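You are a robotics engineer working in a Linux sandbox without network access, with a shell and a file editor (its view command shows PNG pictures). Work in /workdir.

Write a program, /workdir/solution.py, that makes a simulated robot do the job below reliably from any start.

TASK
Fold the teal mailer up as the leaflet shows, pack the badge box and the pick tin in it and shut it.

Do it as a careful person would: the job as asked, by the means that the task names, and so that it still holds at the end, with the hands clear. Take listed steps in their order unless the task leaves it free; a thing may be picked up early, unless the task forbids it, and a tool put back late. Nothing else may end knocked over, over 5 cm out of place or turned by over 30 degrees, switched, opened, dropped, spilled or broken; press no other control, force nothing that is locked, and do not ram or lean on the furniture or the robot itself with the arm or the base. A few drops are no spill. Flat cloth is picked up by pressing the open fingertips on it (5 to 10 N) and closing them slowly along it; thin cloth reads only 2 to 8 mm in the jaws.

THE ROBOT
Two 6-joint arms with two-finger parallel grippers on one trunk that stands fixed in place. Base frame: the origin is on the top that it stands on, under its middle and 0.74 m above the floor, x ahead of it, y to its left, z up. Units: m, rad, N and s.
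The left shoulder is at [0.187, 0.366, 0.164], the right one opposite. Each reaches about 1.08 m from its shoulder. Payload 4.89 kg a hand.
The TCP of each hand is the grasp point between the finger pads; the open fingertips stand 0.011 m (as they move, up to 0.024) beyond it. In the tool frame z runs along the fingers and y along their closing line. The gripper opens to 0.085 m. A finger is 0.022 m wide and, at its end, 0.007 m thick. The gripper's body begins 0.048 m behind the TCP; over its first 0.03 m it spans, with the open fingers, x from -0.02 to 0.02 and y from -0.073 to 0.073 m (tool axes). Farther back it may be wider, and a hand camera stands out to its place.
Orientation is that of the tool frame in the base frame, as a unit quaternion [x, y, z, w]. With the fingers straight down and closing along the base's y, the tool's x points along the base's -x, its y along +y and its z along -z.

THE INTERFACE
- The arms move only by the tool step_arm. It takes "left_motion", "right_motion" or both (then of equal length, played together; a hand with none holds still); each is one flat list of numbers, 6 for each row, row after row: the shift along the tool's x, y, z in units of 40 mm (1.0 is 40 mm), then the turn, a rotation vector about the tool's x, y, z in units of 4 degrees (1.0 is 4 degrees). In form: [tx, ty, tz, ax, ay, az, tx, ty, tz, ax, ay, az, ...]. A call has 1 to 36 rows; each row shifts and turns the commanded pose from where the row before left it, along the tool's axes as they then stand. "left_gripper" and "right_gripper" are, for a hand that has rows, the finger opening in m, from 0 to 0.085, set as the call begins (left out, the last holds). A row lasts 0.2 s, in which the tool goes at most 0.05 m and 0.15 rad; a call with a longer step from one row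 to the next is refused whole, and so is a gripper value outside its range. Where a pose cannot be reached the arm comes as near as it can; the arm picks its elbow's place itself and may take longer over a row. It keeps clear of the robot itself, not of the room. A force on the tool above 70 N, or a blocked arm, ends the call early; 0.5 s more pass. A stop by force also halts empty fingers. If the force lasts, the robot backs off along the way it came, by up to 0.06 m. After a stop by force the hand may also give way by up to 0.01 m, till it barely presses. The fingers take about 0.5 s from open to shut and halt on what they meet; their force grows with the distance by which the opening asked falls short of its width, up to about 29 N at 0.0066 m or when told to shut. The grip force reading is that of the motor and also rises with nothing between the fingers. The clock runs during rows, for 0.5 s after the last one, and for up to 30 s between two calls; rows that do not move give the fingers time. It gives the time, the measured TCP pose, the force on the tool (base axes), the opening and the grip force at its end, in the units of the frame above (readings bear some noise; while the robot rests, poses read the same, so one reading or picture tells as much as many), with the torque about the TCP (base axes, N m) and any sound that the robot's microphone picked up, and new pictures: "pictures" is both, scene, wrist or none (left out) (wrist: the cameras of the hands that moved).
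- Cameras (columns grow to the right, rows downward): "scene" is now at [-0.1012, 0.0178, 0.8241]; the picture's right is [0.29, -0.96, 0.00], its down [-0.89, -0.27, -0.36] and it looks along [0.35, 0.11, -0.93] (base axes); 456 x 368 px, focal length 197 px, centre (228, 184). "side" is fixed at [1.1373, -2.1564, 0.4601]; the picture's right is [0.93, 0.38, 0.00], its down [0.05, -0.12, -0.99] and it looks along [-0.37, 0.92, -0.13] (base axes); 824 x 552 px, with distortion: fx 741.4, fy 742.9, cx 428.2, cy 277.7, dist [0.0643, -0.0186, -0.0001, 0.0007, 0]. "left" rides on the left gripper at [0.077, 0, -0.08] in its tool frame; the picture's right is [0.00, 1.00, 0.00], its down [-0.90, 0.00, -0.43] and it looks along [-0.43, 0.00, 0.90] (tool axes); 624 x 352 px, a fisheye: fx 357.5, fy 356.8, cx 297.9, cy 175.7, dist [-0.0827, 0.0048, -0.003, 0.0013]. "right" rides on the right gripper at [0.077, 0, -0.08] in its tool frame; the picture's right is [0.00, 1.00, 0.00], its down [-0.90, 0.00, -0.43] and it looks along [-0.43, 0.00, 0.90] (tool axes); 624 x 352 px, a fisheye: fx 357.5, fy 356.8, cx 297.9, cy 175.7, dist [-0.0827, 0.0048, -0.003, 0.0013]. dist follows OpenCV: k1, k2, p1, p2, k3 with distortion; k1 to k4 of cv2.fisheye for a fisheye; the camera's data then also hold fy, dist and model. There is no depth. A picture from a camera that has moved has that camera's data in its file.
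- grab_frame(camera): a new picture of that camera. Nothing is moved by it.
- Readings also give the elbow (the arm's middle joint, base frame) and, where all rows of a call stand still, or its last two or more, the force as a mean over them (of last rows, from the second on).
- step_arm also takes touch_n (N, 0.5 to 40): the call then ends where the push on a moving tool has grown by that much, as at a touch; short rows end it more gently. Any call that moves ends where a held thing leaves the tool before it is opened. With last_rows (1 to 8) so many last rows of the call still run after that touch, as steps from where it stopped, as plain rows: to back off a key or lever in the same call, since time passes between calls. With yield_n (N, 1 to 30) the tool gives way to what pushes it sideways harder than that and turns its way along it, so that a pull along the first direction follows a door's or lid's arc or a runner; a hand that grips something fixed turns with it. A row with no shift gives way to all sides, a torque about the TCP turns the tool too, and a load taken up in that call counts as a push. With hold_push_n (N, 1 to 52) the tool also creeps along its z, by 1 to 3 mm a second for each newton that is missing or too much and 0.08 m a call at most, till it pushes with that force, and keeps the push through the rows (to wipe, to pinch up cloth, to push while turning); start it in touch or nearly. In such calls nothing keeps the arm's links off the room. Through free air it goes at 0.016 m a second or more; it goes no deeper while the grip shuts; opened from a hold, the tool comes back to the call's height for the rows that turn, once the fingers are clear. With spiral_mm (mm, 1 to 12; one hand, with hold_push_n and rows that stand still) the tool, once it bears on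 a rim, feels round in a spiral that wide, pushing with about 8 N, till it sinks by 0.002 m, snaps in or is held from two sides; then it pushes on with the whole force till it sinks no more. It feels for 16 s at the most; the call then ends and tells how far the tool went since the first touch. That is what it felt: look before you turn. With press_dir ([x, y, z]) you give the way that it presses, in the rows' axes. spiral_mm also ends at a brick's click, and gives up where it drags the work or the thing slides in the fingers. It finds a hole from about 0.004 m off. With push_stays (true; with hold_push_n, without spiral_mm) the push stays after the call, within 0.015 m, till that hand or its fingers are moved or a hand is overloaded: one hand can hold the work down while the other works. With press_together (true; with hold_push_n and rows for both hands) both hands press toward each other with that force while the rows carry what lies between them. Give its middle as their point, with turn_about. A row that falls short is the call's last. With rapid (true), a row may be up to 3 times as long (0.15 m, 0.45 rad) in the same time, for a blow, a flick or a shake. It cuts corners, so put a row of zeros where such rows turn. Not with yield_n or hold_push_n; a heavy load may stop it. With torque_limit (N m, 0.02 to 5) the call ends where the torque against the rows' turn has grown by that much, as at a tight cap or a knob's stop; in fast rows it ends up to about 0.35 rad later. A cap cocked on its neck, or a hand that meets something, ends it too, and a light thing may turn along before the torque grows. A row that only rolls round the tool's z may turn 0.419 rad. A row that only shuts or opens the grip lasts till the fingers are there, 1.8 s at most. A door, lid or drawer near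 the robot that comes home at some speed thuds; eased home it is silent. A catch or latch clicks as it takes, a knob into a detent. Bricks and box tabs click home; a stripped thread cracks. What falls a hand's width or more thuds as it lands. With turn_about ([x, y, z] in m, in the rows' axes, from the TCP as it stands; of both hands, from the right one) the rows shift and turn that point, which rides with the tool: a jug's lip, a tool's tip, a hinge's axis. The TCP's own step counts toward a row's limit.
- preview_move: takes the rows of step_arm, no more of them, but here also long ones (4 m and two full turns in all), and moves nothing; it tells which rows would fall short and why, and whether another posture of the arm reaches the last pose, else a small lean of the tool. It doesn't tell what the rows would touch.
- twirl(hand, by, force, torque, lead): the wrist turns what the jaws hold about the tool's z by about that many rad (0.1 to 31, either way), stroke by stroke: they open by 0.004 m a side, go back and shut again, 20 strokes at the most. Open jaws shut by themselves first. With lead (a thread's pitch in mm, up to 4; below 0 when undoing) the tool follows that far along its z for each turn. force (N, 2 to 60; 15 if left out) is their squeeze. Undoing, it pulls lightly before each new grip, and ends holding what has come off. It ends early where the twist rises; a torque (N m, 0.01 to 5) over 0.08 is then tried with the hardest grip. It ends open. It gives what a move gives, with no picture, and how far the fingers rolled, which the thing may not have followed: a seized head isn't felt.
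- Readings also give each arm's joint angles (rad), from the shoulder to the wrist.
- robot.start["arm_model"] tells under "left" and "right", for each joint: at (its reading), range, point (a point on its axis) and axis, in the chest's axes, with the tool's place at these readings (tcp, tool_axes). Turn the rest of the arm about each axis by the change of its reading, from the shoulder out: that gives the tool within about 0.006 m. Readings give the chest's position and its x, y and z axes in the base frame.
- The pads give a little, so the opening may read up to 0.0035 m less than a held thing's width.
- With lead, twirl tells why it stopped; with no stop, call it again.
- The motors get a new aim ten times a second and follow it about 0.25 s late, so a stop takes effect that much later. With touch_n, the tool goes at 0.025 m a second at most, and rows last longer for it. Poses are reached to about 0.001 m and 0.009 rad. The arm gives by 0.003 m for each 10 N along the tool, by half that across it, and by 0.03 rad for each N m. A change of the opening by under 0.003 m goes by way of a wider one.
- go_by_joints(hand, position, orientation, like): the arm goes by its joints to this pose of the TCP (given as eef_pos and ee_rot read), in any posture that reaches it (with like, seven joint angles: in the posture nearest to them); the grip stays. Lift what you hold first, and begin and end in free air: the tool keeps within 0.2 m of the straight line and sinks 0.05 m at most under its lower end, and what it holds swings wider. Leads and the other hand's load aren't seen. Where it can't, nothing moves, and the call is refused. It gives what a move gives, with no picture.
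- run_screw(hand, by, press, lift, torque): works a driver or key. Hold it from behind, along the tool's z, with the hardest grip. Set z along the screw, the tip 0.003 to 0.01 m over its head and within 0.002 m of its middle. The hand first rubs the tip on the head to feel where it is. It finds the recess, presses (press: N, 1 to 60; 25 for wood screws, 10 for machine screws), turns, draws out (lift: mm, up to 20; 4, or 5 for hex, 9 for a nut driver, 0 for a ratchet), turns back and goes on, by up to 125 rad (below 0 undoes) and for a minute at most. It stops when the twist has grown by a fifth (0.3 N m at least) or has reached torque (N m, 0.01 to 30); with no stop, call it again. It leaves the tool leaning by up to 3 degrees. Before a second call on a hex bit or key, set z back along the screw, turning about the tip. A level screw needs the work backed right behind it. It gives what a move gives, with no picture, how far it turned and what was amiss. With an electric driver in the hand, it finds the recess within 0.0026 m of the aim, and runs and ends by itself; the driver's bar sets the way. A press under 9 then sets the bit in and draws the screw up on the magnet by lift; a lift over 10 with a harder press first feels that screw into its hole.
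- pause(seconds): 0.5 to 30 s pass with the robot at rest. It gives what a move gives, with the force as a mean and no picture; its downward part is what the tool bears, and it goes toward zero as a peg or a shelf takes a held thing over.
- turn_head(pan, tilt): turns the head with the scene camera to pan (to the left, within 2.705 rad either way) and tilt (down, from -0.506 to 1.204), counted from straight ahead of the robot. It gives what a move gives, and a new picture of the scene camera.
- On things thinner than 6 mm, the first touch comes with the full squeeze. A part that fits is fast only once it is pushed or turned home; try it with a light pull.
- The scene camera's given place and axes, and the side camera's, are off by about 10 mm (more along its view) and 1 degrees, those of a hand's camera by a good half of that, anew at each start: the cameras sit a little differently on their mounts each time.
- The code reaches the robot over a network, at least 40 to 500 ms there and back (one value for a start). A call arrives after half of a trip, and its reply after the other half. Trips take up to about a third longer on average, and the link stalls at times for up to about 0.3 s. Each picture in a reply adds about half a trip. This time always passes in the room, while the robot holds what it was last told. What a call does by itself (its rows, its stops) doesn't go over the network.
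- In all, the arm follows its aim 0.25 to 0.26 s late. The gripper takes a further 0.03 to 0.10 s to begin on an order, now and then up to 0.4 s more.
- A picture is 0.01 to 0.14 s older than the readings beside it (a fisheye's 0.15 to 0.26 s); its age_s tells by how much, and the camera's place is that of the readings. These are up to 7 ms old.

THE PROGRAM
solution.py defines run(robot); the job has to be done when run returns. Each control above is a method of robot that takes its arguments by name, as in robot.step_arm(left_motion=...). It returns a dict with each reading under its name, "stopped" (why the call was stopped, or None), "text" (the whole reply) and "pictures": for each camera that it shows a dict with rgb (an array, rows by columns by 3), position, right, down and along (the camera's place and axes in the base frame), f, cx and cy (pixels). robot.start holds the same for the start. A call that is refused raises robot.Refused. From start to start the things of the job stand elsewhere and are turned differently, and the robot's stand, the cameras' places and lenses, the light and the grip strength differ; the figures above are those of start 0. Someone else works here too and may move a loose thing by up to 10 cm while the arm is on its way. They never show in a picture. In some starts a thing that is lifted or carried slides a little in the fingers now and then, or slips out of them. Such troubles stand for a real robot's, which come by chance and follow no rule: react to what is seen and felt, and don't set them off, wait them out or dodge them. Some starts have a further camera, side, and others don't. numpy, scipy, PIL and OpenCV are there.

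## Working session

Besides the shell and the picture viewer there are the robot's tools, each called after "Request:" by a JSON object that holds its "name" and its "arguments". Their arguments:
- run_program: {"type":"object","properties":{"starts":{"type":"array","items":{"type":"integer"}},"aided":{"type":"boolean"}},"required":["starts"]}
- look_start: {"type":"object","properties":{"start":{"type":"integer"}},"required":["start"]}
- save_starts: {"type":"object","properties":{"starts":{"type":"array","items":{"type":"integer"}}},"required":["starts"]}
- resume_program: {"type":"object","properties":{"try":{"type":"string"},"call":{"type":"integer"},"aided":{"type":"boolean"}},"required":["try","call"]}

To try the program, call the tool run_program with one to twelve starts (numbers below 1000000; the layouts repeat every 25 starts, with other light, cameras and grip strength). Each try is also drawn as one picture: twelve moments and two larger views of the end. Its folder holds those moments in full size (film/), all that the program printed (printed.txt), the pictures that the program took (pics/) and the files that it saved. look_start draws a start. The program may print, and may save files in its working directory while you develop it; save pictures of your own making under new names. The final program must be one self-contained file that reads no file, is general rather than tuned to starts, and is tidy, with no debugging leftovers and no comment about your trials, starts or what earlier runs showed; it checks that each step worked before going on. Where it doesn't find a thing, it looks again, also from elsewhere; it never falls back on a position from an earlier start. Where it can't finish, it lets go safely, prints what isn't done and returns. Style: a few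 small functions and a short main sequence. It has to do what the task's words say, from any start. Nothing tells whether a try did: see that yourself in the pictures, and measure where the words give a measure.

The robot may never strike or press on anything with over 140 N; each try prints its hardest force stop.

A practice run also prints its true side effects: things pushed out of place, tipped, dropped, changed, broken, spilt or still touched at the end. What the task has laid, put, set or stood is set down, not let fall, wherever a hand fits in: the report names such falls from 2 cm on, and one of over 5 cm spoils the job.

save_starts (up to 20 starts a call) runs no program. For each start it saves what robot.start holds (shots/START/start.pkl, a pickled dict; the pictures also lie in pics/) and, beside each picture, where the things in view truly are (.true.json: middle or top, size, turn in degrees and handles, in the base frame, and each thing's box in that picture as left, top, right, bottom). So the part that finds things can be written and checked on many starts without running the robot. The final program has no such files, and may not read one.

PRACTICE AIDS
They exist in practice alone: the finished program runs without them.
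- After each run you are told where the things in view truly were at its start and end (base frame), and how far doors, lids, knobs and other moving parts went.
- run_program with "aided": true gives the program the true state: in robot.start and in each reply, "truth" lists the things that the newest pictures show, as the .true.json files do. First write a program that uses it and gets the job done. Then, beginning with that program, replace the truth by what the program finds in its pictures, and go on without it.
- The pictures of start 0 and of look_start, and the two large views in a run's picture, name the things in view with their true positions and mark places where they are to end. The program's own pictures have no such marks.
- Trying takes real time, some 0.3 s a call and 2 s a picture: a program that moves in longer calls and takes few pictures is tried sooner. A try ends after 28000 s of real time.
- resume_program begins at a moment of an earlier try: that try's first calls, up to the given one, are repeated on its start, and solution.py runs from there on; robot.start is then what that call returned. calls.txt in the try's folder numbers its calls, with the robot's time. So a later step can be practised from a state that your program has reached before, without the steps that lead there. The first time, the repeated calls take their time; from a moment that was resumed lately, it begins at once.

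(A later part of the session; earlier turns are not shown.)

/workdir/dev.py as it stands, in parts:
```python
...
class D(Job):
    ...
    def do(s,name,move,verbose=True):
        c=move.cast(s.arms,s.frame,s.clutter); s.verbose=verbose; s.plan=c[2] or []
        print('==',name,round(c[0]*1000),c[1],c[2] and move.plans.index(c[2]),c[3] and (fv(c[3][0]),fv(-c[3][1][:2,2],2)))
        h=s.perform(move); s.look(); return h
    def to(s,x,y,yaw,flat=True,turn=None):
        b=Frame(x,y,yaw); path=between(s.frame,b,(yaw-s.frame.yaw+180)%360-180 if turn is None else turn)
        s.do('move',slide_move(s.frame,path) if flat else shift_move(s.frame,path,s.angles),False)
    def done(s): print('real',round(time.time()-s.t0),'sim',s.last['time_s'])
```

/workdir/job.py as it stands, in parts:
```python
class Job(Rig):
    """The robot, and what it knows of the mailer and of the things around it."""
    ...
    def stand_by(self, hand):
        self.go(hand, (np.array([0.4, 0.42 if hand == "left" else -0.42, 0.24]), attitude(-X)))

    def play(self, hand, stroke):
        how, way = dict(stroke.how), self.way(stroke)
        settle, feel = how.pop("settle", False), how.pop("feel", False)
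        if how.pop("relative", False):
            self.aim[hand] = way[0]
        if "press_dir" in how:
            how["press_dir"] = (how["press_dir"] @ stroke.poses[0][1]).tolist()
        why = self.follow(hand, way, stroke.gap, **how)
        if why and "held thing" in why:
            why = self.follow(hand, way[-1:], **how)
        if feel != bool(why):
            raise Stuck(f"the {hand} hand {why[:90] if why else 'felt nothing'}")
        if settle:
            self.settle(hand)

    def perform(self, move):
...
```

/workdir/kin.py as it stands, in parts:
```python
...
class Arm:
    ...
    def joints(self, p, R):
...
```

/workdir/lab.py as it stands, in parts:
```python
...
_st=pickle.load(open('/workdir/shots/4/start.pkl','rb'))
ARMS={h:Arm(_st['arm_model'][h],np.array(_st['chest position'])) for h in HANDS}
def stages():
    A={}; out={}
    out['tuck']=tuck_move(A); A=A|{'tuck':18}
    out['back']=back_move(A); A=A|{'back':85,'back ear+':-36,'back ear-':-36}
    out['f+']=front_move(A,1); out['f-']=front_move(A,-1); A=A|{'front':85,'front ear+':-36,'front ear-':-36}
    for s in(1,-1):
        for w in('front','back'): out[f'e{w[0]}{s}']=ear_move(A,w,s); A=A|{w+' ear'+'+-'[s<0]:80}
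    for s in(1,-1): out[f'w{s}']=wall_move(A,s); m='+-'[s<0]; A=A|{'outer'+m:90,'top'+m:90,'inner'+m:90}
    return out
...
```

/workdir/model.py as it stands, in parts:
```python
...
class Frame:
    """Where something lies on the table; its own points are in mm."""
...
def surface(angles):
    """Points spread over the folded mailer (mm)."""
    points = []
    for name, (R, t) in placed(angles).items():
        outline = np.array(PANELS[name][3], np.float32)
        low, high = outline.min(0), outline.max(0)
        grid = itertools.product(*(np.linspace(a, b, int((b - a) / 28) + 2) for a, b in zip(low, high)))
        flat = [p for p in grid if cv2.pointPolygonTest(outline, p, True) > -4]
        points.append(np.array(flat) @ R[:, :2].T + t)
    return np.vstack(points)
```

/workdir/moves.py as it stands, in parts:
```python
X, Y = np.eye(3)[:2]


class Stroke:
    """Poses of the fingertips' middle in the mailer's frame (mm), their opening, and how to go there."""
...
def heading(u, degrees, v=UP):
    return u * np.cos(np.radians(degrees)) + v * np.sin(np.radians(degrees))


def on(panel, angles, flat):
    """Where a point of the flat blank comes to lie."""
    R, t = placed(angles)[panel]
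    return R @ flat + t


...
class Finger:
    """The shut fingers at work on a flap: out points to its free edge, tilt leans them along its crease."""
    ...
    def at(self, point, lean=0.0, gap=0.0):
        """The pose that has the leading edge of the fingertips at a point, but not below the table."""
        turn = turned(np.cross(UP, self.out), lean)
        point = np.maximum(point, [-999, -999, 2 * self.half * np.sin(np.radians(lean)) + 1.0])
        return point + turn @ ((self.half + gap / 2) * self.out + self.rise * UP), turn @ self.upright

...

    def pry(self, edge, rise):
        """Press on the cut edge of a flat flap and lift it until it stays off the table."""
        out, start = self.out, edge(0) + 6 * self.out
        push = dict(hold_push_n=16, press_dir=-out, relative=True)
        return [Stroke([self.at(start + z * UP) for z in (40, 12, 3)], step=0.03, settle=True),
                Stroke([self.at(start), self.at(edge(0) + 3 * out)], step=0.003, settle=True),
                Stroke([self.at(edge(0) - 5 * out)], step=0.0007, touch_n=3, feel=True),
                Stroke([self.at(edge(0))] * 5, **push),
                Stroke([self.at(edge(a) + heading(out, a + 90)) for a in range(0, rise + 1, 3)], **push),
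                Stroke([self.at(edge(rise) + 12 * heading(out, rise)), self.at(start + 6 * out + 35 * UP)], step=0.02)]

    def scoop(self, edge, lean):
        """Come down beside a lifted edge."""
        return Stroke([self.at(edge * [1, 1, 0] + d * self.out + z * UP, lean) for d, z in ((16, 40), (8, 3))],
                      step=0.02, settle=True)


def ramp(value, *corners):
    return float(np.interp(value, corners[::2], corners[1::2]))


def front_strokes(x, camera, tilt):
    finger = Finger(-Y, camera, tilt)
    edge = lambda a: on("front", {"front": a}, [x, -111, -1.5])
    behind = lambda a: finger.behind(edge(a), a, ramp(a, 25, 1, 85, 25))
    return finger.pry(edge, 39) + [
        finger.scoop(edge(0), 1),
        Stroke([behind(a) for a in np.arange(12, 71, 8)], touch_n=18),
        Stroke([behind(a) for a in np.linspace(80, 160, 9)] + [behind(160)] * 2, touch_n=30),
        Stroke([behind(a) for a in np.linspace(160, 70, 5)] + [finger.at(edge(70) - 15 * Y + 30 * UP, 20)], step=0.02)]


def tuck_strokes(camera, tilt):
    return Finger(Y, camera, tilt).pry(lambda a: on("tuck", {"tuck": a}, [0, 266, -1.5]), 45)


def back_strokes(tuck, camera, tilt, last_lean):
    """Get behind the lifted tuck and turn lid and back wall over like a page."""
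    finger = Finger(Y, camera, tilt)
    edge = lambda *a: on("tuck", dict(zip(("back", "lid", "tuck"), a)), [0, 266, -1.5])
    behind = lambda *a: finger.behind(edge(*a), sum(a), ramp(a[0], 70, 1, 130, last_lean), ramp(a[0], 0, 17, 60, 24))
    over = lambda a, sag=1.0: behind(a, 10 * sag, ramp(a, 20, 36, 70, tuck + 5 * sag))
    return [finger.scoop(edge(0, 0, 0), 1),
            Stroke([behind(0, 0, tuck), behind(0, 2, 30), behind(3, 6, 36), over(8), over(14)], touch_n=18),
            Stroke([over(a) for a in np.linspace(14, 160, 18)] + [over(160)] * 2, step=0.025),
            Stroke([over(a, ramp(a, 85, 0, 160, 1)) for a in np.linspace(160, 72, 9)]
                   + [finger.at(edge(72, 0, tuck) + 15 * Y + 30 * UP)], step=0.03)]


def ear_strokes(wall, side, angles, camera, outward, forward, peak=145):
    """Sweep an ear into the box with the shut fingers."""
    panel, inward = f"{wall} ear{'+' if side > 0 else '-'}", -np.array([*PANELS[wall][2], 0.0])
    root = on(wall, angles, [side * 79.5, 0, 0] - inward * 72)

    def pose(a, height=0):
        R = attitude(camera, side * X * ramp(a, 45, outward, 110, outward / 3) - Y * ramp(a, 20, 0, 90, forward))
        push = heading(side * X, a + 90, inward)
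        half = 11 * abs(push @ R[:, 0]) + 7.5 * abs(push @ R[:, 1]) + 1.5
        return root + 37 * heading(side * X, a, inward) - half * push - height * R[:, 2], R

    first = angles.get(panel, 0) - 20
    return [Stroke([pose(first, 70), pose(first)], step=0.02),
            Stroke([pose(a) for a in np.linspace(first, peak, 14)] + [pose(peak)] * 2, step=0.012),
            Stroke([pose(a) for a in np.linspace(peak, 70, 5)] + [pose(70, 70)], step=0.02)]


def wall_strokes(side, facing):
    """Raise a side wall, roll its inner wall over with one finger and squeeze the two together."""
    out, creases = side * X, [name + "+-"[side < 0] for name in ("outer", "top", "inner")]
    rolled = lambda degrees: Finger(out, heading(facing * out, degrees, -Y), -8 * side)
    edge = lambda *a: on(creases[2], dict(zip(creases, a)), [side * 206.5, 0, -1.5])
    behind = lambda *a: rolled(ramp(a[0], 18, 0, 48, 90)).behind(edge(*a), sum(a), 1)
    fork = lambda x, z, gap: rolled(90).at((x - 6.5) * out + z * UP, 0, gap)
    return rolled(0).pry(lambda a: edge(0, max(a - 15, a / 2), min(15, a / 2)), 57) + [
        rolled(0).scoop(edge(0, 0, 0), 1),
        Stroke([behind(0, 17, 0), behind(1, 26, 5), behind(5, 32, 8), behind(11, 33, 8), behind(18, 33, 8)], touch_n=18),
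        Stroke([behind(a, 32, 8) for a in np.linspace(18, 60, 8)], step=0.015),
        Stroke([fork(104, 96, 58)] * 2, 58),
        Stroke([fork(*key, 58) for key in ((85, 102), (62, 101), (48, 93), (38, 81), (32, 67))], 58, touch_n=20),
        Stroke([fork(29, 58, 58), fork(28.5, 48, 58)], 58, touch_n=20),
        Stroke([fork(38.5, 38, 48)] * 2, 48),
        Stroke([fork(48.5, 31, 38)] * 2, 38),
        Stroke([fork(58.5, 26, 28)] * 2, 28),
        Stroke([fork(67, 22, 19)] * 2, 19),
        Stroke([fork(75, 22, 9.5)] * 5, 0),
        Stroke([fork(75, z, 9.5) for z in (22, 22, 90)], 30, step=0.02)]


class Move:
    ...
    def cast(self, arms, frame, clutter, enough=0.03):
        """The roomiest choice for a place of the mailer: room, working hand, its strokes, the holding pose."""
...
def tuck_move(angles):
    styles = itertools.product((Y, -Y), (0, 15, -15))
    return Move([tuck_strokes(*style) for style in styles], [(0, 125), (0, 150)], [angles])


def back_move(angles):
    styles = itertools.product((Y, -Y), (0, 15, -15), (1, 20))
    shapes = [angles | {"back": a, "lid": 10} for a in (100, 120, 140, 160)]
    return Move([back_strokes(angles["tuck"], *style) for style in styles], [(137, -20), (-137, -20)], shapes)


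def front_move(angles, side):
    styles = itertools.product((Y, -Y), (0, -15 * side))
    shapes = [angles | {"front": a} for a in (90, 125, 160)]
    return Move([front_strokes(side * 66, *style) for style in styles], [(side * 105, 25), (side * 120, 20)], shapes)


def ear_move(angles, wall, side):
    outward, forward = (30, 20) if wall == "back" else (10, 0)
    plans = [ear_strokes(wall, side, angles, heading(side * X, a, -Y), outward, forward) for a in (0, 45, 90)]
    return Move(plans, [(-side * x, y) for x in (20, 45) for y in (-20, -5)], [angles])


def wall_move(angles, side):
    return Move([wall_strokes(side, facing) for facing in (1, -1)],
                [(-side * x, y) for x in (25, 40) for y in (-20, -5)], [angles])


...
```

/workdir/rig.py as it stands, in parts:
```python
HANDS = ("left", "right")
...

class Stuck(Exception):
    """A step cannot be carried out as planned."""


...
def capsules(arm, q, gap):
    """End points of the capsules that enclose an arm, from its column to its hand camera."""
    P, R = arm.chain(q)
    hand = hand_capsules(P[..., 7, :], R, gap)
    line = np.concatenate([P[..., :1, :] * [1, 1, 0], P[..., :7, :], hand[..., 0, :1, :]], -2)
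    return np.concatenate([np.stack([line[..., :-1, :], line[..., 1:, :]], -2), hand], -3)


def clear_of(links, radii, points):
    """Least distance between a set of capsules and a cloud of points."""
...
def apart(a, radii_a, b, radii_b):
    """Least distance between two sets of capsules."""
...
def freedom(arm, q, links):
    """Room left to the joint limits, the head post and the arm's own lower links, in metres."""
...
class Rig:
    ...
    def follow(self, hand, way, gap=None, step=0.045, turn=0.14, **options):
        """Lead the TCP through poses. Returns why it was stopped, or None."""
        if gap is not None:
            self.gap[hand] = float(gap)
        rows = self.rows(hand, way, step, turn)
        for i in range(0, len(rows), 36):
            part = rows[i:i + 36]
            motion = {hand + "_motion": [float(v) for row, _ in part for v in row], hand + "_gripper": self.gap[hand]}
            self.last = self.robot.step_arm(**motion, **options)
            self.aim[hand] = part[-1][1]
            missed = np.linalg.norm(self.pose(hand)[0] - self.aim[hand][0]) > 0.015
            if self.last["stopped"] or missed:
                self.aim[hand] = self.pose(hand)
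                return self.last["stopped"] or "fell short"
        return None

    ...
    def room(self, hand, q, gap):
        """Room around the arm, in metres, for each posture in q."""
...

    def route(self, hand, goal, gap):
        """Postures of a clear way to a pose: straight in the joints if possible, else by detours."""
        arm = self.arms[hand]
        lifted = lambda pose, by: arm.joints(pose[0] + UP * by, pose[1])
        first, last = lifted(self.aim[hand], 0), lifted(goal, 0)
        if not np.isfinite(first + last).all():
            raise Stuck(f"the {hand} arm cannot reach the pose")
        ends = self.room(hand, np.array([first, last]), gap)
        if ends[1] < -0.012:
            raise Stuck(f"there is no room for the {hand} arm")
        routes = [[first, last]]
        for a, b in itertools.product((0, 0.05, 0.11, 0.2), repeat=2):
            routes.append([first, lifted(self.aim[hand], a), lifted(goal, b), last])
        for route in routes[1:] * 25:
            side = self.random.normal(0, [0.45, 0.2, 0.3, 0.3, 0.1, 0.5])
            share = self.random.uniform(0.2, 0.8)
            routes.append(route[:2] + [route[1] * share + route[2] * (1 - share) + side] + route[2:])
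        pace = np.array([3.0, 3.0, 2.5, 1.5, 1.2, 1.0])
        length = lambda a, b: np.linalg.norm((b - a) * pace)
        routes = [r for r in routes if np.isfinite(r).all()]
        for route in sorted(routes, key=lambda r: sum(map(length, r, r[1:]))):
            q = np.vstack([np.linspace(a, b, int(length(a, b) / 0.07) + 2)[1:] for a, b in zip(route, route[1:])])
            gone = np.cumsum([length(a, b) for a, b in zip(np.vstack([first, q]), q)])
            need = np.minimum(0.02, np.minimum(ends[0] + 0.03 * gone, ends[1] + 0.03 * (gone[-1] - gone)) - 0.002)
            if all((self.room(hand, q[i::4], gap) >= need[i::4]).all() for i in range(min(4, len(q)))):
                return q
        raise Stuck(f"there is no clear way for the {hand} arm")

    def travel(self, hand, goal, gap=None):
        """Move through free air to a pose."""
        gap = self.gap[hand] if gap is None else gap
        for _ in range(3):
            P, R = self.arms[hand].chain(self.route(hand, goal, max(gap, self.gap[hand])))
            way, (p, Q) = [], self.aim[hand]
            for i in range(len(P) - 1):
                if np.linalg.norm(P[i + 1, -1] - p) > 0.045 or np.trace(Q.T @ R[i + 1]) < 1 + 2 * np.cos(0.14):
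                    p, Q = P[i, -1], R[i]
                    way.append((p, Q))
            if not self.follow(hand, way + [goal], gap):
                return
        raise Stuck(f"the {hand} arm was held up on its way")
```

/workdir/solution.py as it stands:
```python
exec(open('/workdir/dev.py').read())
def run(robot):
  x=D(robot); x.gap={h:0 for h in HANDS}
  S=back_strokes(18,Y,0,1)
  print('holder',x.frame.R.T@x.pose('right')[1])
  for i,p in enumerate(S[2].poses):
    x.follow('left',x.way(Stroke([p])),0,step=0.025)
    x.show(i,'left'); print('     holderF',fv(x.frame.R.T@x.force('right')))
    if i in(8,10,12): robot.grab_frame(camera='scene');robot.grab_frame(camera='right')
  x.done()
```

Request:
{"name": "resume_program", "arguments": {"try": "032_start4", "call": 38, "aided": true}}

```text
start 4: the program ran to its end; ended at 91 s after 27 calls; force stops 0; side effects: mailer flap is still touched; mailer left roll is still touched; picture: runs/033_start4/film.png
truly, at the start (base frame, m): teal mailer middle [0.301, 0.001, 0.002], turned 112.0 degrees; badge box middle [0.221, -0.269, 0.009], turned -117.0 degrees; teal mailer inside top [0.297, 0.0, 0.003], turned 112.0 degrees; pick tin middle [0.378, 0.355, 0.008], turned -39.0 degrees; teal mailer left inner wall middle [0.369, -0.163, 0.002], turned to 0.0 degrees (shut 90.0, open 0.0); teal mailer left front ear middle [0.415, -0.063, 0.002], turned to -0.0 degrees (shut 90.0, open 0.0); teal mailer left wall top middle [0.357, -0.133, 0.002], turned to 0.0 degrees (shut 90.0, open 0.0); teal mailer left outer wall middle [0.344, -0.103, 0.002], turned to -0.0 degrees (shut 90.0, open 0.0); teal mailer left back ear middle [0.266, -0.124, 0.002], turned to 0.0 degrees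 (shut 90.0, open 0.0); teal mailer front wall middle [0.377, 0.033, 0.002], turned to 0.0 degrees (shut 90.0, open 0.0)
truly, at the end (base frame, m): teal mailer middle [0.304, 0.052, 0.002], turned 71.0 degrees; badge box middle [0.221, -0.269, 0.009], turned -117.0 degrees; teal mailer inside top [0.3, 0.053, 0.003], turned 71.0 degrees; pick tin middle [0.378, 0.355, 0.008], turned -39.0 degrees; teal mailer tuck flap middle [0.413, 0.014, 0.031], turned to 25.0 degrees (shut 90.0, open 0.0); teal mailer left wall top middle [0.256, -0.086, 0.001], turned to -0.7 degrees (shut 90.0, open 0.0); teal mailer left outer wall middle [0.267, -0.055, 0.002], turned to -0.1 degrees (shut 90.0, open 0.0); teal mailer left inner wall middle [0.246, -0.117, 0.002], turned to 1.3 degrees (shut 90.0, open 0.0); teal mailer left lid wing middle [0.313, -0.05, 0.042], turned to 0.0 degrees (shut 90.0, open 0.0); teal mailer left back ear middle [0.239, -0.035, 0.022], turned to -3.1 degrees (shut 90.0, open 0.0); teal mailer front wall middle [0.381, 0.025, 0.002], turned to 0.1 degrees (shut 90.0, open 0.0); teal mailer left front ear middle [0.346, -0.072, 0.002], turned to 0.5 degrees (shut 90.0, open 0.0); teal mailer lid middle [0.343, 0.038, 0.042], turned to 43.2 degrees (shut 90.0, open 0.0); teal mailer right lid wing middle [0.374, 0.126, 0.042], turned to 0.3 degrees (shut 90.0, open 0.0); teal mailer right front ear middle [0.414, 0.122, 0.002], turned to 0.2 degrees (shut 90.0, open 0.0); teal mailer back wall middle [0.275, 0.062, 0.022], turned to 136.8 degrees (shut 90.0, open 0.0)
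truly, parts that move: teal mailer left inner wall turns from 90 (shut) to 0 (open) degrees: 0 at the start, 0 to 1.3 on the way, 1.3 at the end; teal mailer left front ear turns from 90 (shut) to 0 (open) degrees: -0 at the start, -0 to 0.5 on the way, 0.5 at the end; teal mailer left wall top turns from 90 (shut) to 0 (open) degrees: 0 at the start, -0.7 to 0 on the way, -0.7 at the end; teal mailer left outer wall turns from 90 (shut) to 0 (open) degrees: -0 at the start, -0.4 to 0.4 on the way, -0.1 at the end; teal mailer left back ear turns from 90 (shut) to 0 (open) degrees: 0 at the start, -3.1 to 0.4 on the way, -3.1 at the end; teal mailer front wall turns from 90 (shut) to 0 (open) degrees: 0 at the start, 0 to 0.1 on the way, 0.1 at the end; teal mailer left lid wing turns from 90 (shut) to 0 (open) degrees: 0 at the start, -9.4 to 0.6 on the way, 0 at the end; teal mailer right outer wall turns from 90 (shut) to 0 (open) degrees: -0 at the start, -0 to 0.1 on the way, 0.1 at the end
M (0.304 0.052) 70.8 B=11 lid=13 tuck=36 t=70
holder [[ 0.954  0.     0.299]
 [ 0.001 -1.    -0.002]
 [ 0.299  0.002 -0.954]]
0 l (-0 242 84) g0 F(1 4 1)  
     holderF (-4 5 42)
1 l (-1 225 107) g0 F(1 3 0) B=16 lid=16 
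     holderF (-5 5 42)
2 l (-0 208 129) g0 F(1 2 2) B=24 
     holderF (-4 5 41)
3 l (0 187 146) g0 F(-0 1 -0) B=30 lid=20 
     holderF (-5 5 43)
4 l (0 162 161) g0 F(-0 2 1) B=36 lid=24 tuck=33 
     holderF (-3 5 41)
5 l (1 138 175) g0 F(0 0 -0) B=45 tuck=29 
     holderF (-3 4 41)
6 l (0 111 184) g0 F(-0 1 0) B=54 tuck=26 
     holderF (-4 6 42)
7 l (0 84 188) g0 F(1 2 1) B=63 
     holderF (-4 4 42)
8 l (1 57 188) g0 F(0 -0 0) B=72 
     holderF (-4 4 42)
9 l (1 29 186) g0 F(-0 1 1) B=81 
     holderF (-4 5 42)
10 l (2 2 177) g0 F(-1 0 1) B=91 lid=21 tuck=24 
     holderF (-3 5 42)
11 l (1 -24 166) g0 F(1 1 1) B=100 
     holderF (-5 5 41)
12 l (2 -48 153) g0 F(-1 3 2) lid=25 tuck=43 w-=-9 
     holderF (-4 3 41)
13 l (3 -69 133) g0 F(0 -1 2) lid=35 w-=0 
     holderF (-4 3 41)
14 l (2 -86 111) g0 F(-0 -1 1) B=115 tuck=31 
     holderF (-4 5 42)
15 l (2 -102 88) g0 F(-0 -1 1) B=127 lid=30 tuck=26 
     holderF (-4 4 42)
16 l (1 -112 63) g0 F(-1 0 2) B=135 lid=33 
     holderF (-5 5 41)
17 l (1 -121 35) g0 F(-0 -1 1) eB-=-3 lid=43 
     holderF (-4 4 42)
18 l (1 -121 35) g0 F(0 -0 1)  
     holderF (-4 4 41)
19 l (1 -121 35) g0 F(-0 -1 1)  
     holderF (-4 4 41)
real 50 sim 91.4
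```

```bash
cd /workdir; for r in 024_start4 025_start4 026_start4 027_start4; do echo "#### $r"; cut -c1-110 runs/$r/printed.txt | head -34; done; cat runs/025_start4/solution.py
```

```text
#### 024_start4
M (0.3013 0.0009) 112.3
M (0.3012 0.0010) 112.4
hold l (-2 30 6) g42 F(3.7 0.8 26.2)  
down r (-1 -116 2) g50 F(-0.3 -0.3 0.0)  
edge r (-0 -111 0) g50 F(-0.7 -0.3 0.1)  
pre r (-0 -111 1) g50 F(-1.6 -8.5 0.1)  
stay r (-0 -111 1) g50 F(-1.0 -7.9 0.7)  
lift15 r (-0 -109 15) g50 F(-1.0 -11.7 -1.1) F=13 
lift30 r (-0 -104 29) g50 F(0.5 -8.8 1.3) F=29 
lift45 r (0 -92 40) g50 F(0.3 0.6 -0.5) F=13 
lift60 r (-1 -80 49) g50 F(-0.2 -0.5 -0.3)  
out r (1 -115 7) g50 F(0.8 0.0 0.6)  
s60 r (-0 -83 37) g50 F(1.1 -5.2 2.9) F=59 
s90 r (-1 -53 45) g50 F(0.9 -3.3 -0.1) F=90 
TIGHT 0.05 -0.004 [  42.   16.  116.  133.   90. -160.]
a110 r (-0 -39 43) g50 F(-0.2 -3.2 0.3) F=109 
TIGHT 0.052 -0.018 [  43.   16.  118.  134.   90. -160.]
a130 r (-0 -39 43) g50 F(-0.3 -2.8 0.7)  
TIGHT 0.051 -0.004 [  42.   16.  116.  133.   90. -160.]
a110 r (1 -51 50) g50 F(-0.7 -2.3 -0.3) F=93 
a90 r (0 -65 51) g50 F(-0.0 -0.9 -0.4) F=78 
a70 r (-0 -79 48) g50 F(-0.5 -0.3 -0.8) F=64 
TIGHT 0.049 -0.018 [  43.   16.  118.  134.   90. -160.]
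a130 r (0 -37 43) g50 F(-0.7 -2.2 2.1) F=111 
TIGHT 0.052 -0.031 [  43.   16.  120.  137.   90. -159.]
STOP fell short
stopped r (-0 -38 43) g50 F(0.6 -1.8 1.8)  
Traceback (most recent call last):
  File "solution.py", line 21, in run
    x.go(h,[pv(b,43) for b in np.linspace(x.A['front'],a,4)[1:]],R,off=off,touch_n=15); x.wait(h,8); x.show(f'
#### 025_start4
M (0.301 0.001) 112.3  t=0
== move 30 left 2 None
M (0.311 0.049) 75.0  t=15
== in+ 28 left 0 ('(93 0 9)', '(-0.54 0.00)')
H r (94 -0 8) g0 F(-4 3 24)  
0 l (223 1 2) g0 F(1 0 -0)  
1 l (218 -0 -0) g0 F(2 1 -0)  
2 l (218 -1 0) g0 F(7 1 0)  
3 l (196 -1 50) g0 F(3 0 2) i+=16 o+=2 t+=31 (0 0)0/1
4 l (224 -0 2) g0 F(0 1 1) i+=0 t+=9 (0 0)0/1
5 l (178 0 38) g0 F(1 1 0) i+=15 o+=8 t+=39 
6 l (123 1 28) g0 F(2 1 1) i+=12 o+=2 t+=125 (0 0)0/1
7 l (225 0 84) g0 F(0 -0 -0) i+=4 t+=64 (0 0)0/1
Traceback (most recent call last):
  File "solution.py", line 5, in run
    x.do('in+',inner_move(x.angles,1))
    ~~~~^^^^^^^^^^^^^^^^^^^^^^^^^^^^^^
  File "<string>", line 48, in do
  File "<string>", line 51, in perform
  File "<string>", line 41, in play
  File "<string>", line 31, in play
<run_path>.Stuck: the right hand was stopped: fell short
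#### 026_start4
M (0.301 0.001) 112.3  t=0
== move 30 left 2 None
M (0.301 0.050) 71.9  t=16
== tuck 30 left 0 ('(0 0 3)', '(-0.00 -0.00)')
H r (0 -1 2) g0 F(-5 1 25)  
0 l (-0 279 1) g0 F(-0 1 0)  
1 l (-0 274 -0) g0 F(0 -0 0)  
Traceback (most recent call last):
  File "solution.py", line 5, in run
    x.do('tuck',tuck_move(x.angles))
    ~~~~^^^^^^^^^^^^^^^^^^^^^^^^^^^^
  File "<string>", line 48, in do
  File "<string>", line 49, in perform
  File "<string>", line 41, in play
  File "<string>", line 31, in play
<run_path>.Stuck: the left hand was stopped: stopped in row 3 (left hand): the force on the tool passed its li
#### 027_start4
M (0.300 0.051) 71.5  t=35
279 2 (0.5 279.5 2.3) (0.1 1.1 0.1) 0.0 None
279 1 (-0.2 280.2 1.0) (0.6 0.0 0.2) 0.0 None
279 0.5 (-0.2 280.2 1.0) (-0.5 -1.3 0.6) 0.0 None
279 0 (0.3 279.2 0.3) (1.0 -0.5 -0.2) 0.0 None
279 -0.5 (-0.4 280.0 -0.2) (0.4 0.9 3.0) 0.0 None
279 -1 (-0.4 280.0 -0.2) (-0.7 -0.8 1.7) 0.0 None
279 -1.5 (-0.4 280.0 -0.2) (-0.4 -0.3 2.8) 0.0 None
279 2 (0.1 280.4 2.3) (0.9 -0.2 -0.5) 0.0 None
279 1.2 (-0.5 280.0 1.5) (0.2 1.4 -0.3) 0.0 None
276 1.2 (-0.3 276.0 1.6) (0.0 0.2 0.1) 0.0 None
274 1.2 (-0.8 274.8 1.7) (0.2 -0.3 0.3) 0.0 None
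273 1.2 (-0.8 273.2 1.7) (-0.3 1.1 0.2) 0.0 None
272.5 1.2 (-0.8 273.3 1.7) (0.0 -1.0 0.4) 0.0 None
272 1.2 (-0.8 273.3 1.7) (-0.1 0.3 1.5) 0.0 None
279 1.2 (-1.2 279.6 1.4) (0.5 0.9 0.3) 0.0 None
279 0.3 (-1.1 279.5 0.5) (0.5 1.3 0.5) 0.0 None
276 0.3 (-0.7 277.6 0.6) (-0.1 0.1 0.1) 0.0 None
274 0.3 (-0.5 275.1 0.3) (0.4 -0.3 0.4) 0.0 None
273 0.3 (-0.6 273.5 0.4) (-0.6 -0.4 -0.6) 0.0 None
272.5 0.3 (-1.4 273.1 1.3) (0.2 0.1 0.1) 0.0 None
272 0.3 (-0.4 272.4 0.9) (-0.6 -0.5 0.5) 0.0 None
279 0.3 (-0.5 279.1 0.9) (-0.1 -0.3 -0.1) 0.0 None
279 -0.5 (-0.5 279.0 -0.0) (-0.1 0.5 0.1) 0.0 None
276 -0.5 (-0.2 276.7 -0.2) (-0.2 -0.3 -0.7) 0.0 None
274 -0.5 (-0.0 274.5 -0.4) (0.1 0.3 0.3) 0.0 None
273 -0.5 (-0.2 273.1 -0.1) (0.3 -0.4 -0.2) 0.0 None
272.5 -0.5 (-0.2 273.1 -0.2) (0.0 -0.1 0.3) 0.0 None
272 -0.5 (-0.2 273.1 -0.2) (1.1 0.1 3.4) 0.0 None
279 -0.5 (-0.6 279.0 -0.1) (0.9 -0.1 2.3) 0.0 None
real 52 sim 61.7
exec(open('/workdir/dev.py').read())
def run(robot):
    x=D(robot)
    x.to(0.31,0.05,74)
    x.do('in+',inner_move(x.angles,1))
    x.do('in-',inner_move(x.angles,-1),False)
    x.do('tuck',tuck_move(x.angles))
    x.do('back',back_move(x.angles))
    x.do('front',front_move(x.angles))
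    x.done()
```

```bash
cd /workdir; python3 - <<'E'
import re
s=open('moves.py').read()
old=s[s.index('    def pry(self'):s.index('    def scoop')]
new='''    def meet(self, edge):
        """Feel for the cut edge of a flat flap and press on it."""
        start = edge + 6 * self.out
        return [Stroke([self.at(start + z * UP) for z in (40, 12, 3)], step=0.03, settle=True),
                Stroke([self.at(start), self.at(edge + 3 * self.out)], step=0.003, settle=True),
                Stroke([self.at(edge - 5 * self.out)], step=0.0007, touch_n=3, feel=True),
                self.pressing([self.at(edge)] * 5)]

    def pressing(self, poses):
        return Stroke(poses, hold_push_n=16, press_dir=-self.out, relative=True)

    def pry(self, edge, rise):
        """Lift a flat flap by its cut edge until it stays off the table."""
        out = self.out
        return self.meet(edge(0)) + [
            self.pressing([self.at(edge(a) + heading(out, a + 90)) for a in range(0, rise + 1, 3)]),
            Stroke([self.at(edge(rise) + 12 * heading(out, rise)), self.at(edge(0) + 12 * out + 35 * UP)], step=0.02)]

'''
s=s.replace(old,new)
old=s[s.index('def front_strokes'):s.index('def tuck_strokes')]
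new='''def front_strokes(x, camera, tilt):
    finger = Finger(-Y, camera, tilt)
    edge = lambda a: on("front", {"front": a}, [x, -111, -1.5])
    behind = lambda a: finger.behind(edge(a), a, ramp(a, 25, 1, 85, 22, 130, 22, 160, 5), ramp(a, 80, 17, 120, 8))
    return finger.pry(edge, 39) + [
        finger.scoop(edge(0), 1),
        Stroke([behind(a) for a in np.arange(12, 71, 8)], touch_n=18),
        Stroke([behind(a) for a in np.linspace(80, 130, 6)]),
        Stroke([behind(a) for a in np.linspace(135, 175, 9)], touch_n=CREASING, feel=None),
        Stroke([behind(a) for a in np.linspace(150, 70, 5)] + [finger.at(edge(70) - 15 * Y + 30 * UP, 20)], step=0.02)]


'''
s=s.replace(old,new)
old=s[s.index('def back_strokes'):s.index('def ear_strokes')]
new='''def back_strokes(tuck, camera, tilt):
    """Get behind the lifted tuck, turn the lid over like a page, slide down it and press the back wall over."""
    finger = Finger(Y, camera, tilt)
    edge = lambda *a: on("tuck", dict(zip(("back", "lid", "tuck"), a)), [0, 266, -1.5])
    behind = lambda *a: finger.behind(edge(*a), sum(a), 1, ramp(a[0], 0, 17, 60, 24))
    over = lambda a: behind(a, ramp(a, 8, 10, 40, 20), ramp(a, 20, 36, 70, tuck + 7))
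    down = lambda a, lid, y, lean: finger.at(on("lid", {"back": a, "lid": lid}, [0, y, -1.5]), lean)
    wall = lambda a: down(a, 0, 103, ramp(a, 135, 20, 160, 5))
    return [finger.scoop(edge(0, 0, 0), 1),
            Stroke([behind(0, 0, tuck), behind(0, 2, 30), behind(3, 6, 36), over(8), over(14)], touch_n=18),
            Stroke([over(a) for a in np.linspace(14, 100, 10)]
                   + [down(112, 20, 210, 8), down(120, 14, 170, 16), down(126, 8, 130, 20), wall(130)], step=0.025),
            Stroke([wall(a) for a in np.linspace(135, 175, 9)], touch_n=CREASING, feel=None),
            Stroke([wall(a) for a in np.linspace(150, 100, 4)] + [finger.at(175 * Y + 70 * UP, 20)], step=0.025)]


'''
s=s.replace(old,new)
old=s[s.index('    rolled = lambda'):s.index('        Stroke([fork(29, 58')]
new='''    rolled = lambda degrees: Finger(out, heading(facing * out, degrees, -Y), -8 * side)
    edge = lambda a: on(creases[2], dict(zip(creases, (a, min(a, 7), min(a, 7)))), [side * 206.5, 0, -1.5])
    behind = lambda a: rolled(ramp(a, 24, 0, 54, 90)).behind(edge(a), a + 14, ramp(a, 18, 27, 48, 1), ramp(a, 36, 17, 60, 32))
    fork = lambda x, z, gap: rolled(90).at((x - 6.5) * out + z * UP, 0, gap)
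    return rolled(0).meet(edge(0)) + [
        rolled(0).pressing([rolled(0).at(edge(0), lean) for lean in range(0, 28, 3)]),
        Stroke([rolled(0).at(190 * out + 11 * UP, 27), behind(12), behind(18)], touch_n=18),
        Stroke([behind(a) for a in np.linspace(18, 60, 8)], step=0.015),
        Stroke([fork(125, 82, 58)] * 2, 58),
        Stroke([fork(80, 82, 58)], 58, touch_n=20),
        Stroke([fork(68, 82, 58)], 58, touch_n=20),
        Stroke([fork(*key, 58) for key in ((52, 85), (38, 79), (32, 67))], 58, touch_n=20),
'''
s=s.replace(old,new)
s=s.replace('''X, Y = np.eye(3)[:2]
''','''X, Y = np.eye(3)[:2]
CREASING = 36
''')
s=s.replace('''    styles = itertools.product((Y, -Y), (0, 15, -15), (1, 20))
    shapes = [angles | {"back": a, "lid": 10} for a in (100, 120, 140, 160)]''','''    styles = itertools.product((Y, -Y), (0, 15, -15))
    shapes = [angles | {"back": a, "lid": 15} for a in range(60, 160, 7)]''')
s=s.replace('for a in (90, 125, 160)]','for a in range(70, 170, 18)]')
open('moves.py','w').write(s)
s=open('job.py').read()
s=s.replace('if feel != bool(why):','if feel is not None and feel != bool(why):')
open('job.py','w').write(s)
s=open('rig.py').read()
s=s.replace('''            if self.last["stopped"] or missed:
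                self.aim[hand] = self.pose(hand)
''','''            if "hold_push_n" in options:
                self.aim[hand], missed = self.pose(hand), False
            if self.last["stopped"] or missed:
                self.aim[hand] = self.pose(hand)
''')
open('rig.py','w').write(s)
s=open('model.py').read()
s=s.replace('int((b - a) / 28)','int((b - a) / 22)')
open('model.py','w').write(s)
s=open('lab.py').read()
s=s.replace("'back':85,'back ear+':-36,'back ear-':-36","'back':78,'lid':6").replace("'front':85,'front ear+':-36,'front ear-':-36","'front':78")
open('lab.py','w').write(s)
E
cat tmp/q.py; python3 tmp/q.py '[(0.30,0.05,71),(0.28,0,90)]'
cat > solution.py <<'E'
exec(open('/workdir/dev.py').read())
def run(robot):
  x=D(robot)
  try:
    x.to(0.30,0.05,71)
    x.do('tuck',tuck_move(x.angles),False)
    x.do('back',back_move(x.angles))
    x.do('front',front_move(x.angles,1))
    for s in(1,-1):
        for w in('front','back'): x.do(f'ear {w} {s}',ear_move(x.angles,w,s),w=='back')
    x.to(0.28,0,90,False)
    x.do('w+',wall_move(x.angles,1))
  except Stuck as e: print('STUCK',e)
  x.done()
E
```

```text
exec(open('/workdir/lab.py').read())
import sys
S=stages(); print(' '*16,*[f'{k:>6}' for k in S])
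for x,y,yaw in eval(sys.argv[1]):
    r=[m.cast(ARMS,Frame(x,y,yaw),np.zeros((0,3))) for m in S.values()]
    print(f'{x:.2f} {y:5.2f} {yaw:4d} ',*[f'{max(c[0]*1000,-99):5.0f}{(c[1] or "-")[0]}' for c in r])
                   tuck   back     f+     f-    ef1    eb1   ef-1   eb-1     w1    w-1
0.30  0.05   71     30l    30l    30r    27l    30l    29l    30r    19r   -99-   -99-
0.28  0.00   90    -99-   -99-    27r    27l    30l   -99-    30r   -99-    28l    23r
```

Request:
{"name": "run_program", "arguments": {"starts": [4], "aided": true}}

```text
start 4: the program ran to its end; ended at 27 s after 15 calls; force stops 0; side effects: mailer lid is still touched; picture: runs/034_start4/film.png
truly, at the start (base frame, m): teal mailer middle [0.301, 0.001, 0.002], turned 112.0 degrees; badge box middle [0.221, -0.269, 0.009], turned -117.0 degrees; teal mailer inside top [0.297, 0.0, 0.003], turned 112.0 degrees; pick tin middle [0.378, 0.355, 0.008], turned -39.0 degrees; teal mailer left inner wall middle [0.369, -0.163, 0.002], turned to 0.0 degrees (shut 90.0, open 0.0); teal mailer left front ear middle [0.415, -0.063, 0.002], turned to -0.0 degrees (shut 90.0, open 0.0); teal mailer left wall top middle [0.357, -0.133, 0.002], turned to 0.0 degrees (shut 90.0, open 0.0); teal mailer left outer wall middle [0.344, -0.103, 0.002], turned to -0.0 degrees (shut 90.0, open 0.0); teal mailer left back ear middle [0.266, -0.124, 0.002], turned to 0.0 degrees (shut 90.0, open 0.0); teal mailer front wall middle [0.377, 0.033, 0.002], turned to 0.0 degrees (shut 90.0, open 0.0)
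truly, at the end (base frame, m): teal mailer middle [0.302, 0.049, 0.002], turned 72.0 degrees; badge box middle [0.221, -0.269, 0.009], turned -117.0 degrees; teal mailer inside top [0.298, 0.05, 0.003], turned 72.0 degrees; pick tin middle [0.378, 0.355, 0.008], turned -39.0 degrees; teal mailer lid middle [0.147, 0.098, 0.001], turned to 0.2 degrees (shut 90.0, open 0.0); teal mailer back wall middle [0.223, 0.074, 0.001], turned to -0.0 degrees (shut 90.0, open 0.0); teal mailer right lid wing middle [0.175, 0.187, 0.002], turned to 0.3 degrees (shut 90.0, open 0.0); teal mailer left lid wing middle [0.118, 0.009, 0.002], turned to 0.6 degrees (shut 90.0, open 0.0); teal mailer right back ear middle [0.256, 0.171, 0.002], turned to 0.3 degrees (shut 90.0, open 0.0); teal mailer left back ear middle [0.194, -0.025, 0.002], turned to 0.3 degrees (shut 90.0, open 0.0); teal mailer tuck flap middle [0.074, 0.121, 0.002], turned to 0.0 degrees (shut 90.0, open 0.0); teal mailer right outer wall middle [0.336, 0.156, 0.002], turned to 0.0 degrees (shut 90.0, open 0.0); teal mailer left outer wall middle [0.267, -0.059, 0.002], turned to 0.0 degrees (shut 90.0, open 0.0); teal mailer right wall top middle [0.346, 0.188, 0.002], turned to -0.0 degrees (shut 90.0, open 0.0); teal mailer left wall top middle [0.257, -0.09, 0.002], turned to -0.0 degrees (shut 90.0, open 0.0); teal mailer front wall middle [0.379, 0.024, 0.002], turned to 0.1 degrees (shut 90.0, open 0.0)
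truly, parts that move: teal mailer left inner wall turns from 90 (shut) to 0 (open) degrees: 0 at the start, 0 to 0 on the way, -0 at the end; teal mailer left front ear turns from 90 (shut) to 0 (open) degrees: -0 at the start, -0 to -0 on the way, 0 at the end; teal mailer left wall top turns from 90 (shut) to 0 (open) degrees: 0 at the start, 0 to 0 on the way, -0 at the end; teal mailer left outer wall turns from 90 (shut) to 0 (open) degrees: -0 at the start, -0 to 0.1 on the way, 0 at the end; teal mailer left back ear turns from 90 (shut) to 0 (open) degrees: 0 at the start, 0 to 0.3 on the way, 0.3 at the end; teal mailer front wall turns from 90 (shut) to 0 (open) degrees: 0 at the start, 0 to 0.1 on the way, 0.1 at the end; teal mailer left lid wing turns from 90 (shut) to 0 (open) degrees: 0 at the start, 0 to 0.6 on the way, 0.6 at the end; teal mailer right outer wall turns from 90 (shut) to 0 (open) degrees: -0 at the start, -0 to -0 on the way, 0 at the end
M (0.301 0.001) 112.3  t=0
== move 30 left 2 None
M (0.302 0.049) 72.4  t=15
== tuck 30 left 0 ('(0 125 3)', '(-0.00 -0.00)')
STUCK there is no clear way for the left arm
real 41 sim 27.4
```

```bash
cd /workdir; python3 - <<'E'
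s=open('rig.py').read()
old=s[s.index('    def route(self'):s.index('    def travel(self')]
new='''    def route(self, hand, goal, gap):
        """Postures of a clear way to a pose, found by growing a tree of ways from each end."""
        arm, poses = self.arms[hand], (self.aim[hand], goal)
        ends = np.array([arm.joints(*pose) for pose in poses])
        if not np.isfinite(ends).all():
            raise Stuck(f"the {hand} arm cannot reach the pose")
        tight = self.room(hand, ends, gap)
        if tight[1] < -0.012:
            raise Stuck(f"there is no room for the {hand} arm")
        length = lambda a, b: np.linalg.norm((b - a) * JOINT_PACE, axis=-1)
        line = lambda a, b: np.linspace(a, b, int(length(a, b) / 0.07) + 2)[1:]

        def clear(a, b):
            q = line(a, b)
            need = np.minimum(0.02, (tight + 0.02 * length(q[:, None], ends)).min(1) - 0.003)
            return all((self.room(hand, q[i::6], gap) >= need[i::6]).all() for i in range(min(6, len(q))))

        trees, lifts = [[[q]] for q in ends], (0, 0.05, 0.11, 0.2)
        for i in range(3000):
            side, (p, R) = i % 2, poses[i % 2]
            if i < 2 * len(lifts):
                way, q = trees[side][0], arm.joints(p + UP * lifts[i // 2], R)
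            else:
                way = trees[side][self.random.integers(len(trees[side]))]
                pull = (ends[1 - side] - way[-1]) * self.random.uniform(0, 0.5)
                q = way[-1] + self.random.uniform(0.1, 1) * (pull + self.random.normal(0, [0.4, 0.25, 0.3, 0.4, 0.2, 0.6]))
            if not np.isfinite(q).all() or not clear(way[-1], q):
                continue
            trees[side].append(way + [q])
            rest = min(trees[1 - side], key=lambda other: length(other[-1], q))
            if clear(q, rest[-1]):
                corners, out = (way + [q] + rest[::-1])[::1 - 2 * side], []
                while len(corners) > 1:
                    skip = next((k for k in range(len(corners) - 1, 1, -1) if clear(corners[0], corners[k])), 1)
                    out.append(line(corners[0], corners[skip]))
                    corners = corners[skip:]
                return np.vstack(out)
        raise Stuck(f"there is no clear way for the {hand} arm")

'''
s=s.replace(old,new).replace('''

class Stuck''','''JOINT_PACE = np.array([3.0, 3.0, 2.5, 1.5, 1.2, 1.0])


class Stuck''',1)
open('rig.py','w').write(s)
E
cat > mock.py <<'E'
# kinematic stand-in for the robot, to test planning offline
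exec(open('/workdir/lab.py').read()); exec(open('/workdir/job.py').read())
class Mock:
    def __init__(s,n=4):
        s.start=pickle.load(open(f'/workdir/shots/{n}/start.pkl','rb')); s.r=dict(s.start); s.t=0
    def step_arm(s,**k):
        r=dict(s.r); r['stopped']=None
        for h in HANDS:
            if h+'_motion' not in k: continue
            p=np.array(r[h+'_eef_pos']); R=Rotation.from_quat(r[h+'_ee_rot']).as_matrix()
            rows=np.reshape(k[h+'_motion'],(-1,6))
            for row in rows: p=p+R@row[:3]*0.04; R=R@Rotation.from_rotvec(row[3:]*np.radians(4)).as_matrix()
            r[h+'_eef_pos']=p; r[h+'_ee_rot']=Rotation.from_matrix(R).as_quat(); r[h+'_finger_gap']=k[h+'_gripper']
            s.t+=0.2*len(rows)+0.6
        if k.get('touch_n')==3: r['stopped']='touch'
        s.r=r; return r
E
cat > tmp/rt.py <<'E'
exec(open('/workdir/mock.py').read())
rng=np.random.default_rng(1); S=stages(); A={}
ST={'tuck':{},'back':{'tuck':18},'f+':{'tuck':18,'back':78}}
full={'tuck':18,'back':78,'front':78}
n=0;t0=time.time()
while time.time()-t0<240:
    name=rng.choice(list(S)); f=Frame(rng.uniform(.18,.4),rng.uniform(-.15,.15),rng.uniform(30,150))
    c=S[name].cast(ARMS,f,np.zeros((0,3)))
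    if c[0]<0.01: continue
    m=Mock(); j=Job(m,_st['arm_model']); j.frame=f; j.angles=ST.get(name,full); t=time.time()
    try: h=j.perform(S[name]); j.stand_by(h); j.stand_by(HANDS[h=='left']); ok='ok'
    except Stuck as e: ok=str(e)
    n+=1
    if ok!='ok' or time.time()-t>3: print(name,f.origin[:2],round(f.yaw),round(c[0]*1000),ok,round(time.time()-t,1),round(m.t))
print(n)
E
OMP_NUM_THREADS=1 python3 tmp/rt.py
```

```text
tuck [0.291 0.086] 65 30 there is no clear way for the left arm 7.8 8
back [ 0.186 -0.1  ] 120 28 there is no room for the left arm 0.0 2
f- [ 0.265 -0.079] 34 16 there is no room for the left arm 0.1 2
tuck [0.227 0.059] 46 11 there is no clear way for the left arm 7.6 34
f+ [0.288 0.052] 143 21 there is no clear way for the left arm 7.8 34
tuck [ 0.312 -0.031] 138 10 there is no clear way for the left arm 9.2 11
tuck [0.275 0.08 ] 58 24 there is no clear way for the left arm 7.7 9
eb-1 [ 0.278 -0.022] 48 17 there is no room for the right arm 0.1 10
eb-1 [ 0.259 -0.013] 49 16 there is no room for the right arm 0.1 9
tuck [0.203 0.146] 101 28 there is no clear way for the left arm 10.9 9
tuck [ 0.361 -0.098] 122 16 ok 6.4 36
eb-1 [0.224 0.145] 84 12 there is no room for the right arm 0.1 8
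eb1 [ 0.2   -0.114] 89 25 there is no room for the left arm 0.1 8
eb-1 [ 0.246 -0.006] 46 11 there is no room for the right arm 0.0 9
eb1 [ 0.293 -0.117] 114 30 there is no room for the left arm 0.1 9
tuck [0.194 0.142] 98 27 there is no clear way for the left arm 9.6 10
954
```

```bash
cd /workdir; cat > tmp/rt2.py <<'E'
exec(open('/workdir/mock.py').read())
S=stages()
ST={'tuck':{},'back':{'tuck':18},'f+':{'tuck':18,'back':78}}
full={'tuck':18,'back':78,'front':78}
def parts(s,hand,q,gap):
    arm, other = s.arms[hand], HANDS[hand == "left"]
    links = capsules(arm, q, gap)
    return np.array([freedom(arm, q, links), apart(links[:, 2:], LINK_RADII[2:], s.links(other), LINK_RADII),(links[:, 4:, :, 2].min(-1) - LINK_RADII[4:]).min(-1),clear_of(links[:, 4:], LINK_RADII[4:] + 0.005, s.things)]).T*1000
class J(Job):
    def route(s,h,goal,gap):
        try: return Job.route(s,h,goal,gap)
        except Stuck as e:
            a=s.arms[h]; q=np.array([a.joints(*s.aim[h]),a.joints(*goal)]+[a.joints(goal[0]+UP*z,goal[1]) for z in(.05,.11,.2)])
            print(e,s.aim[h][0],goal[0]); print(np.c_[np.degrees(q),parts(s,h,q,gap)].round()); print('other',np.degrees(s.arms[HANDS[h=='left']].joints(*s.pose(HANDS[h=='left']))).round()); raise
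for name,p in(('tuck',(.291,.086,65)),('back',(.186,-.1,120)),('tuck',(.227,.059,46)),('eb-1',(.278,-.022,48)),('eb1',(.293,-.117,114))):
    f=Frame(*p); m=Mock(); j=J(m,_st['arm_model']); j.frame=f; j.angles=ST.get(name,full); print('##',name,p)
    try: h=j.perform(S[name]); j.stand_by(h); j.stand_by(HANDS[h=='left'])
    except Stuck as e: pass
E
OMP_NUM_THREADS=1 python3 tmp/rt2.py
```

```text
## tuck (0.291, 0.086, 65)
there is no clear way for the left arm [0.4  0.42 0.24] [0.032 0.2   0.065]
[[-23. -24. 124. 100.  90. -23. 134.  16. 223. 238.]
 [ 73. -22. 150. 116. 100.  49.  50.  58.  37.  33.]
 [ 73. -29. 144. 104. 100.  49.  63.  62.  87.  82.]
 [ 73. -33. 137.  92. 100.  49.  65.  67. 147. 141.]
 [ 73. -35. 124.  78. 100.  49.  70.  86. 237. 231.]]
other [ 65.  25. 110. 135.  90. 135.]
## back (0.186, -0.1, 120)
there is no room for the left arm [0.59  0.328 0.341] [ 0.299 -0.255  0.092]
[[   -5.     4.    87.    91.    90.    -5.   140.   413.   324.   531.]
 [   60.    58.    37.    62.    90.    -0.    58.   -34.    76.    70.]
 [   60.    58.    31.    56.    90.    -0.    59.   -30.   126.   120.]
 [   60.    60.    17.    44.    90.    -0.    52.   -35.   186.   180.]
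 [   60.    nan    nan    nan    90.    -0. -1000.    nan    nan    nan]]
other [-23. -24. 124. 100.  90. -23.]
## tuck (0.227, 0.059, 46)
there is no clear way for the left arm [0.015 0.255 0.06 ] [0.4  0.42 0.24]
[[  77.  -37.  157.  112.  103. -146.   25.   46.   43.   41.]
 [ -23.  -24.  124.  100.   90.  -23.  134.   12.  223.  282.]
 [ -23.  -25.  117.   93.   90.  -23.  132.   12.  273.  323.]
 [ -23.  -25.  109.   84.   90.  -23.  132.   12.  333.  374.]
 [ -23.  -22.   94.   72.   90.  -23.  140.   12.  423.  455.]]
other [  65.   27.   90.  101.   84. -162.]
## eb-1 (0.278, -0.022, 48)
there is no room for the right arm [ 0.4  -0.42  0.24] [ 0.112 -0.083  0.102]
[[-23. -24. 124. 100.  90. -23. 134. 275. 223. 312.]
 [ 64. -16. 158. 171.  98. -76.  20. 143.  64. -15.]
 [ 64. -28. 153. 154.  98. -76.  38. 152. 114.  20.]
 [ 64. -35. 146. 140.  98. -76.  63. 143. 174.  43.]
 [ 64. -39. 134. 123.  98. -76.  87. 147. 264. 111.]]
other [ 36.  16. 125. 139.  73. -96.]
## eb1 (0.293, -0.117, 114)
there is no room for the left arm [0.4  0.42 0.24] [ 0.154 -0.007  0.102]
[[-23. -24. 124. 100.  90. -23. 134. 400. 223. 378.]
 [ 57.  -2. 148. 176.  86. -98.  48. 148.  64. -15.]
 [ 57. -11. 144. 163.  86. -98.  55. 152. 114.  20.]
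 [ 57. -19. 138. 149.  86. -98.  71. 142. 174.  43.]
 [ 57. -25. 128. 133.  86. -98.  92. 152. 264. 111.]]
other [ 14.  -1. 152. 161.  76. -99.]
```

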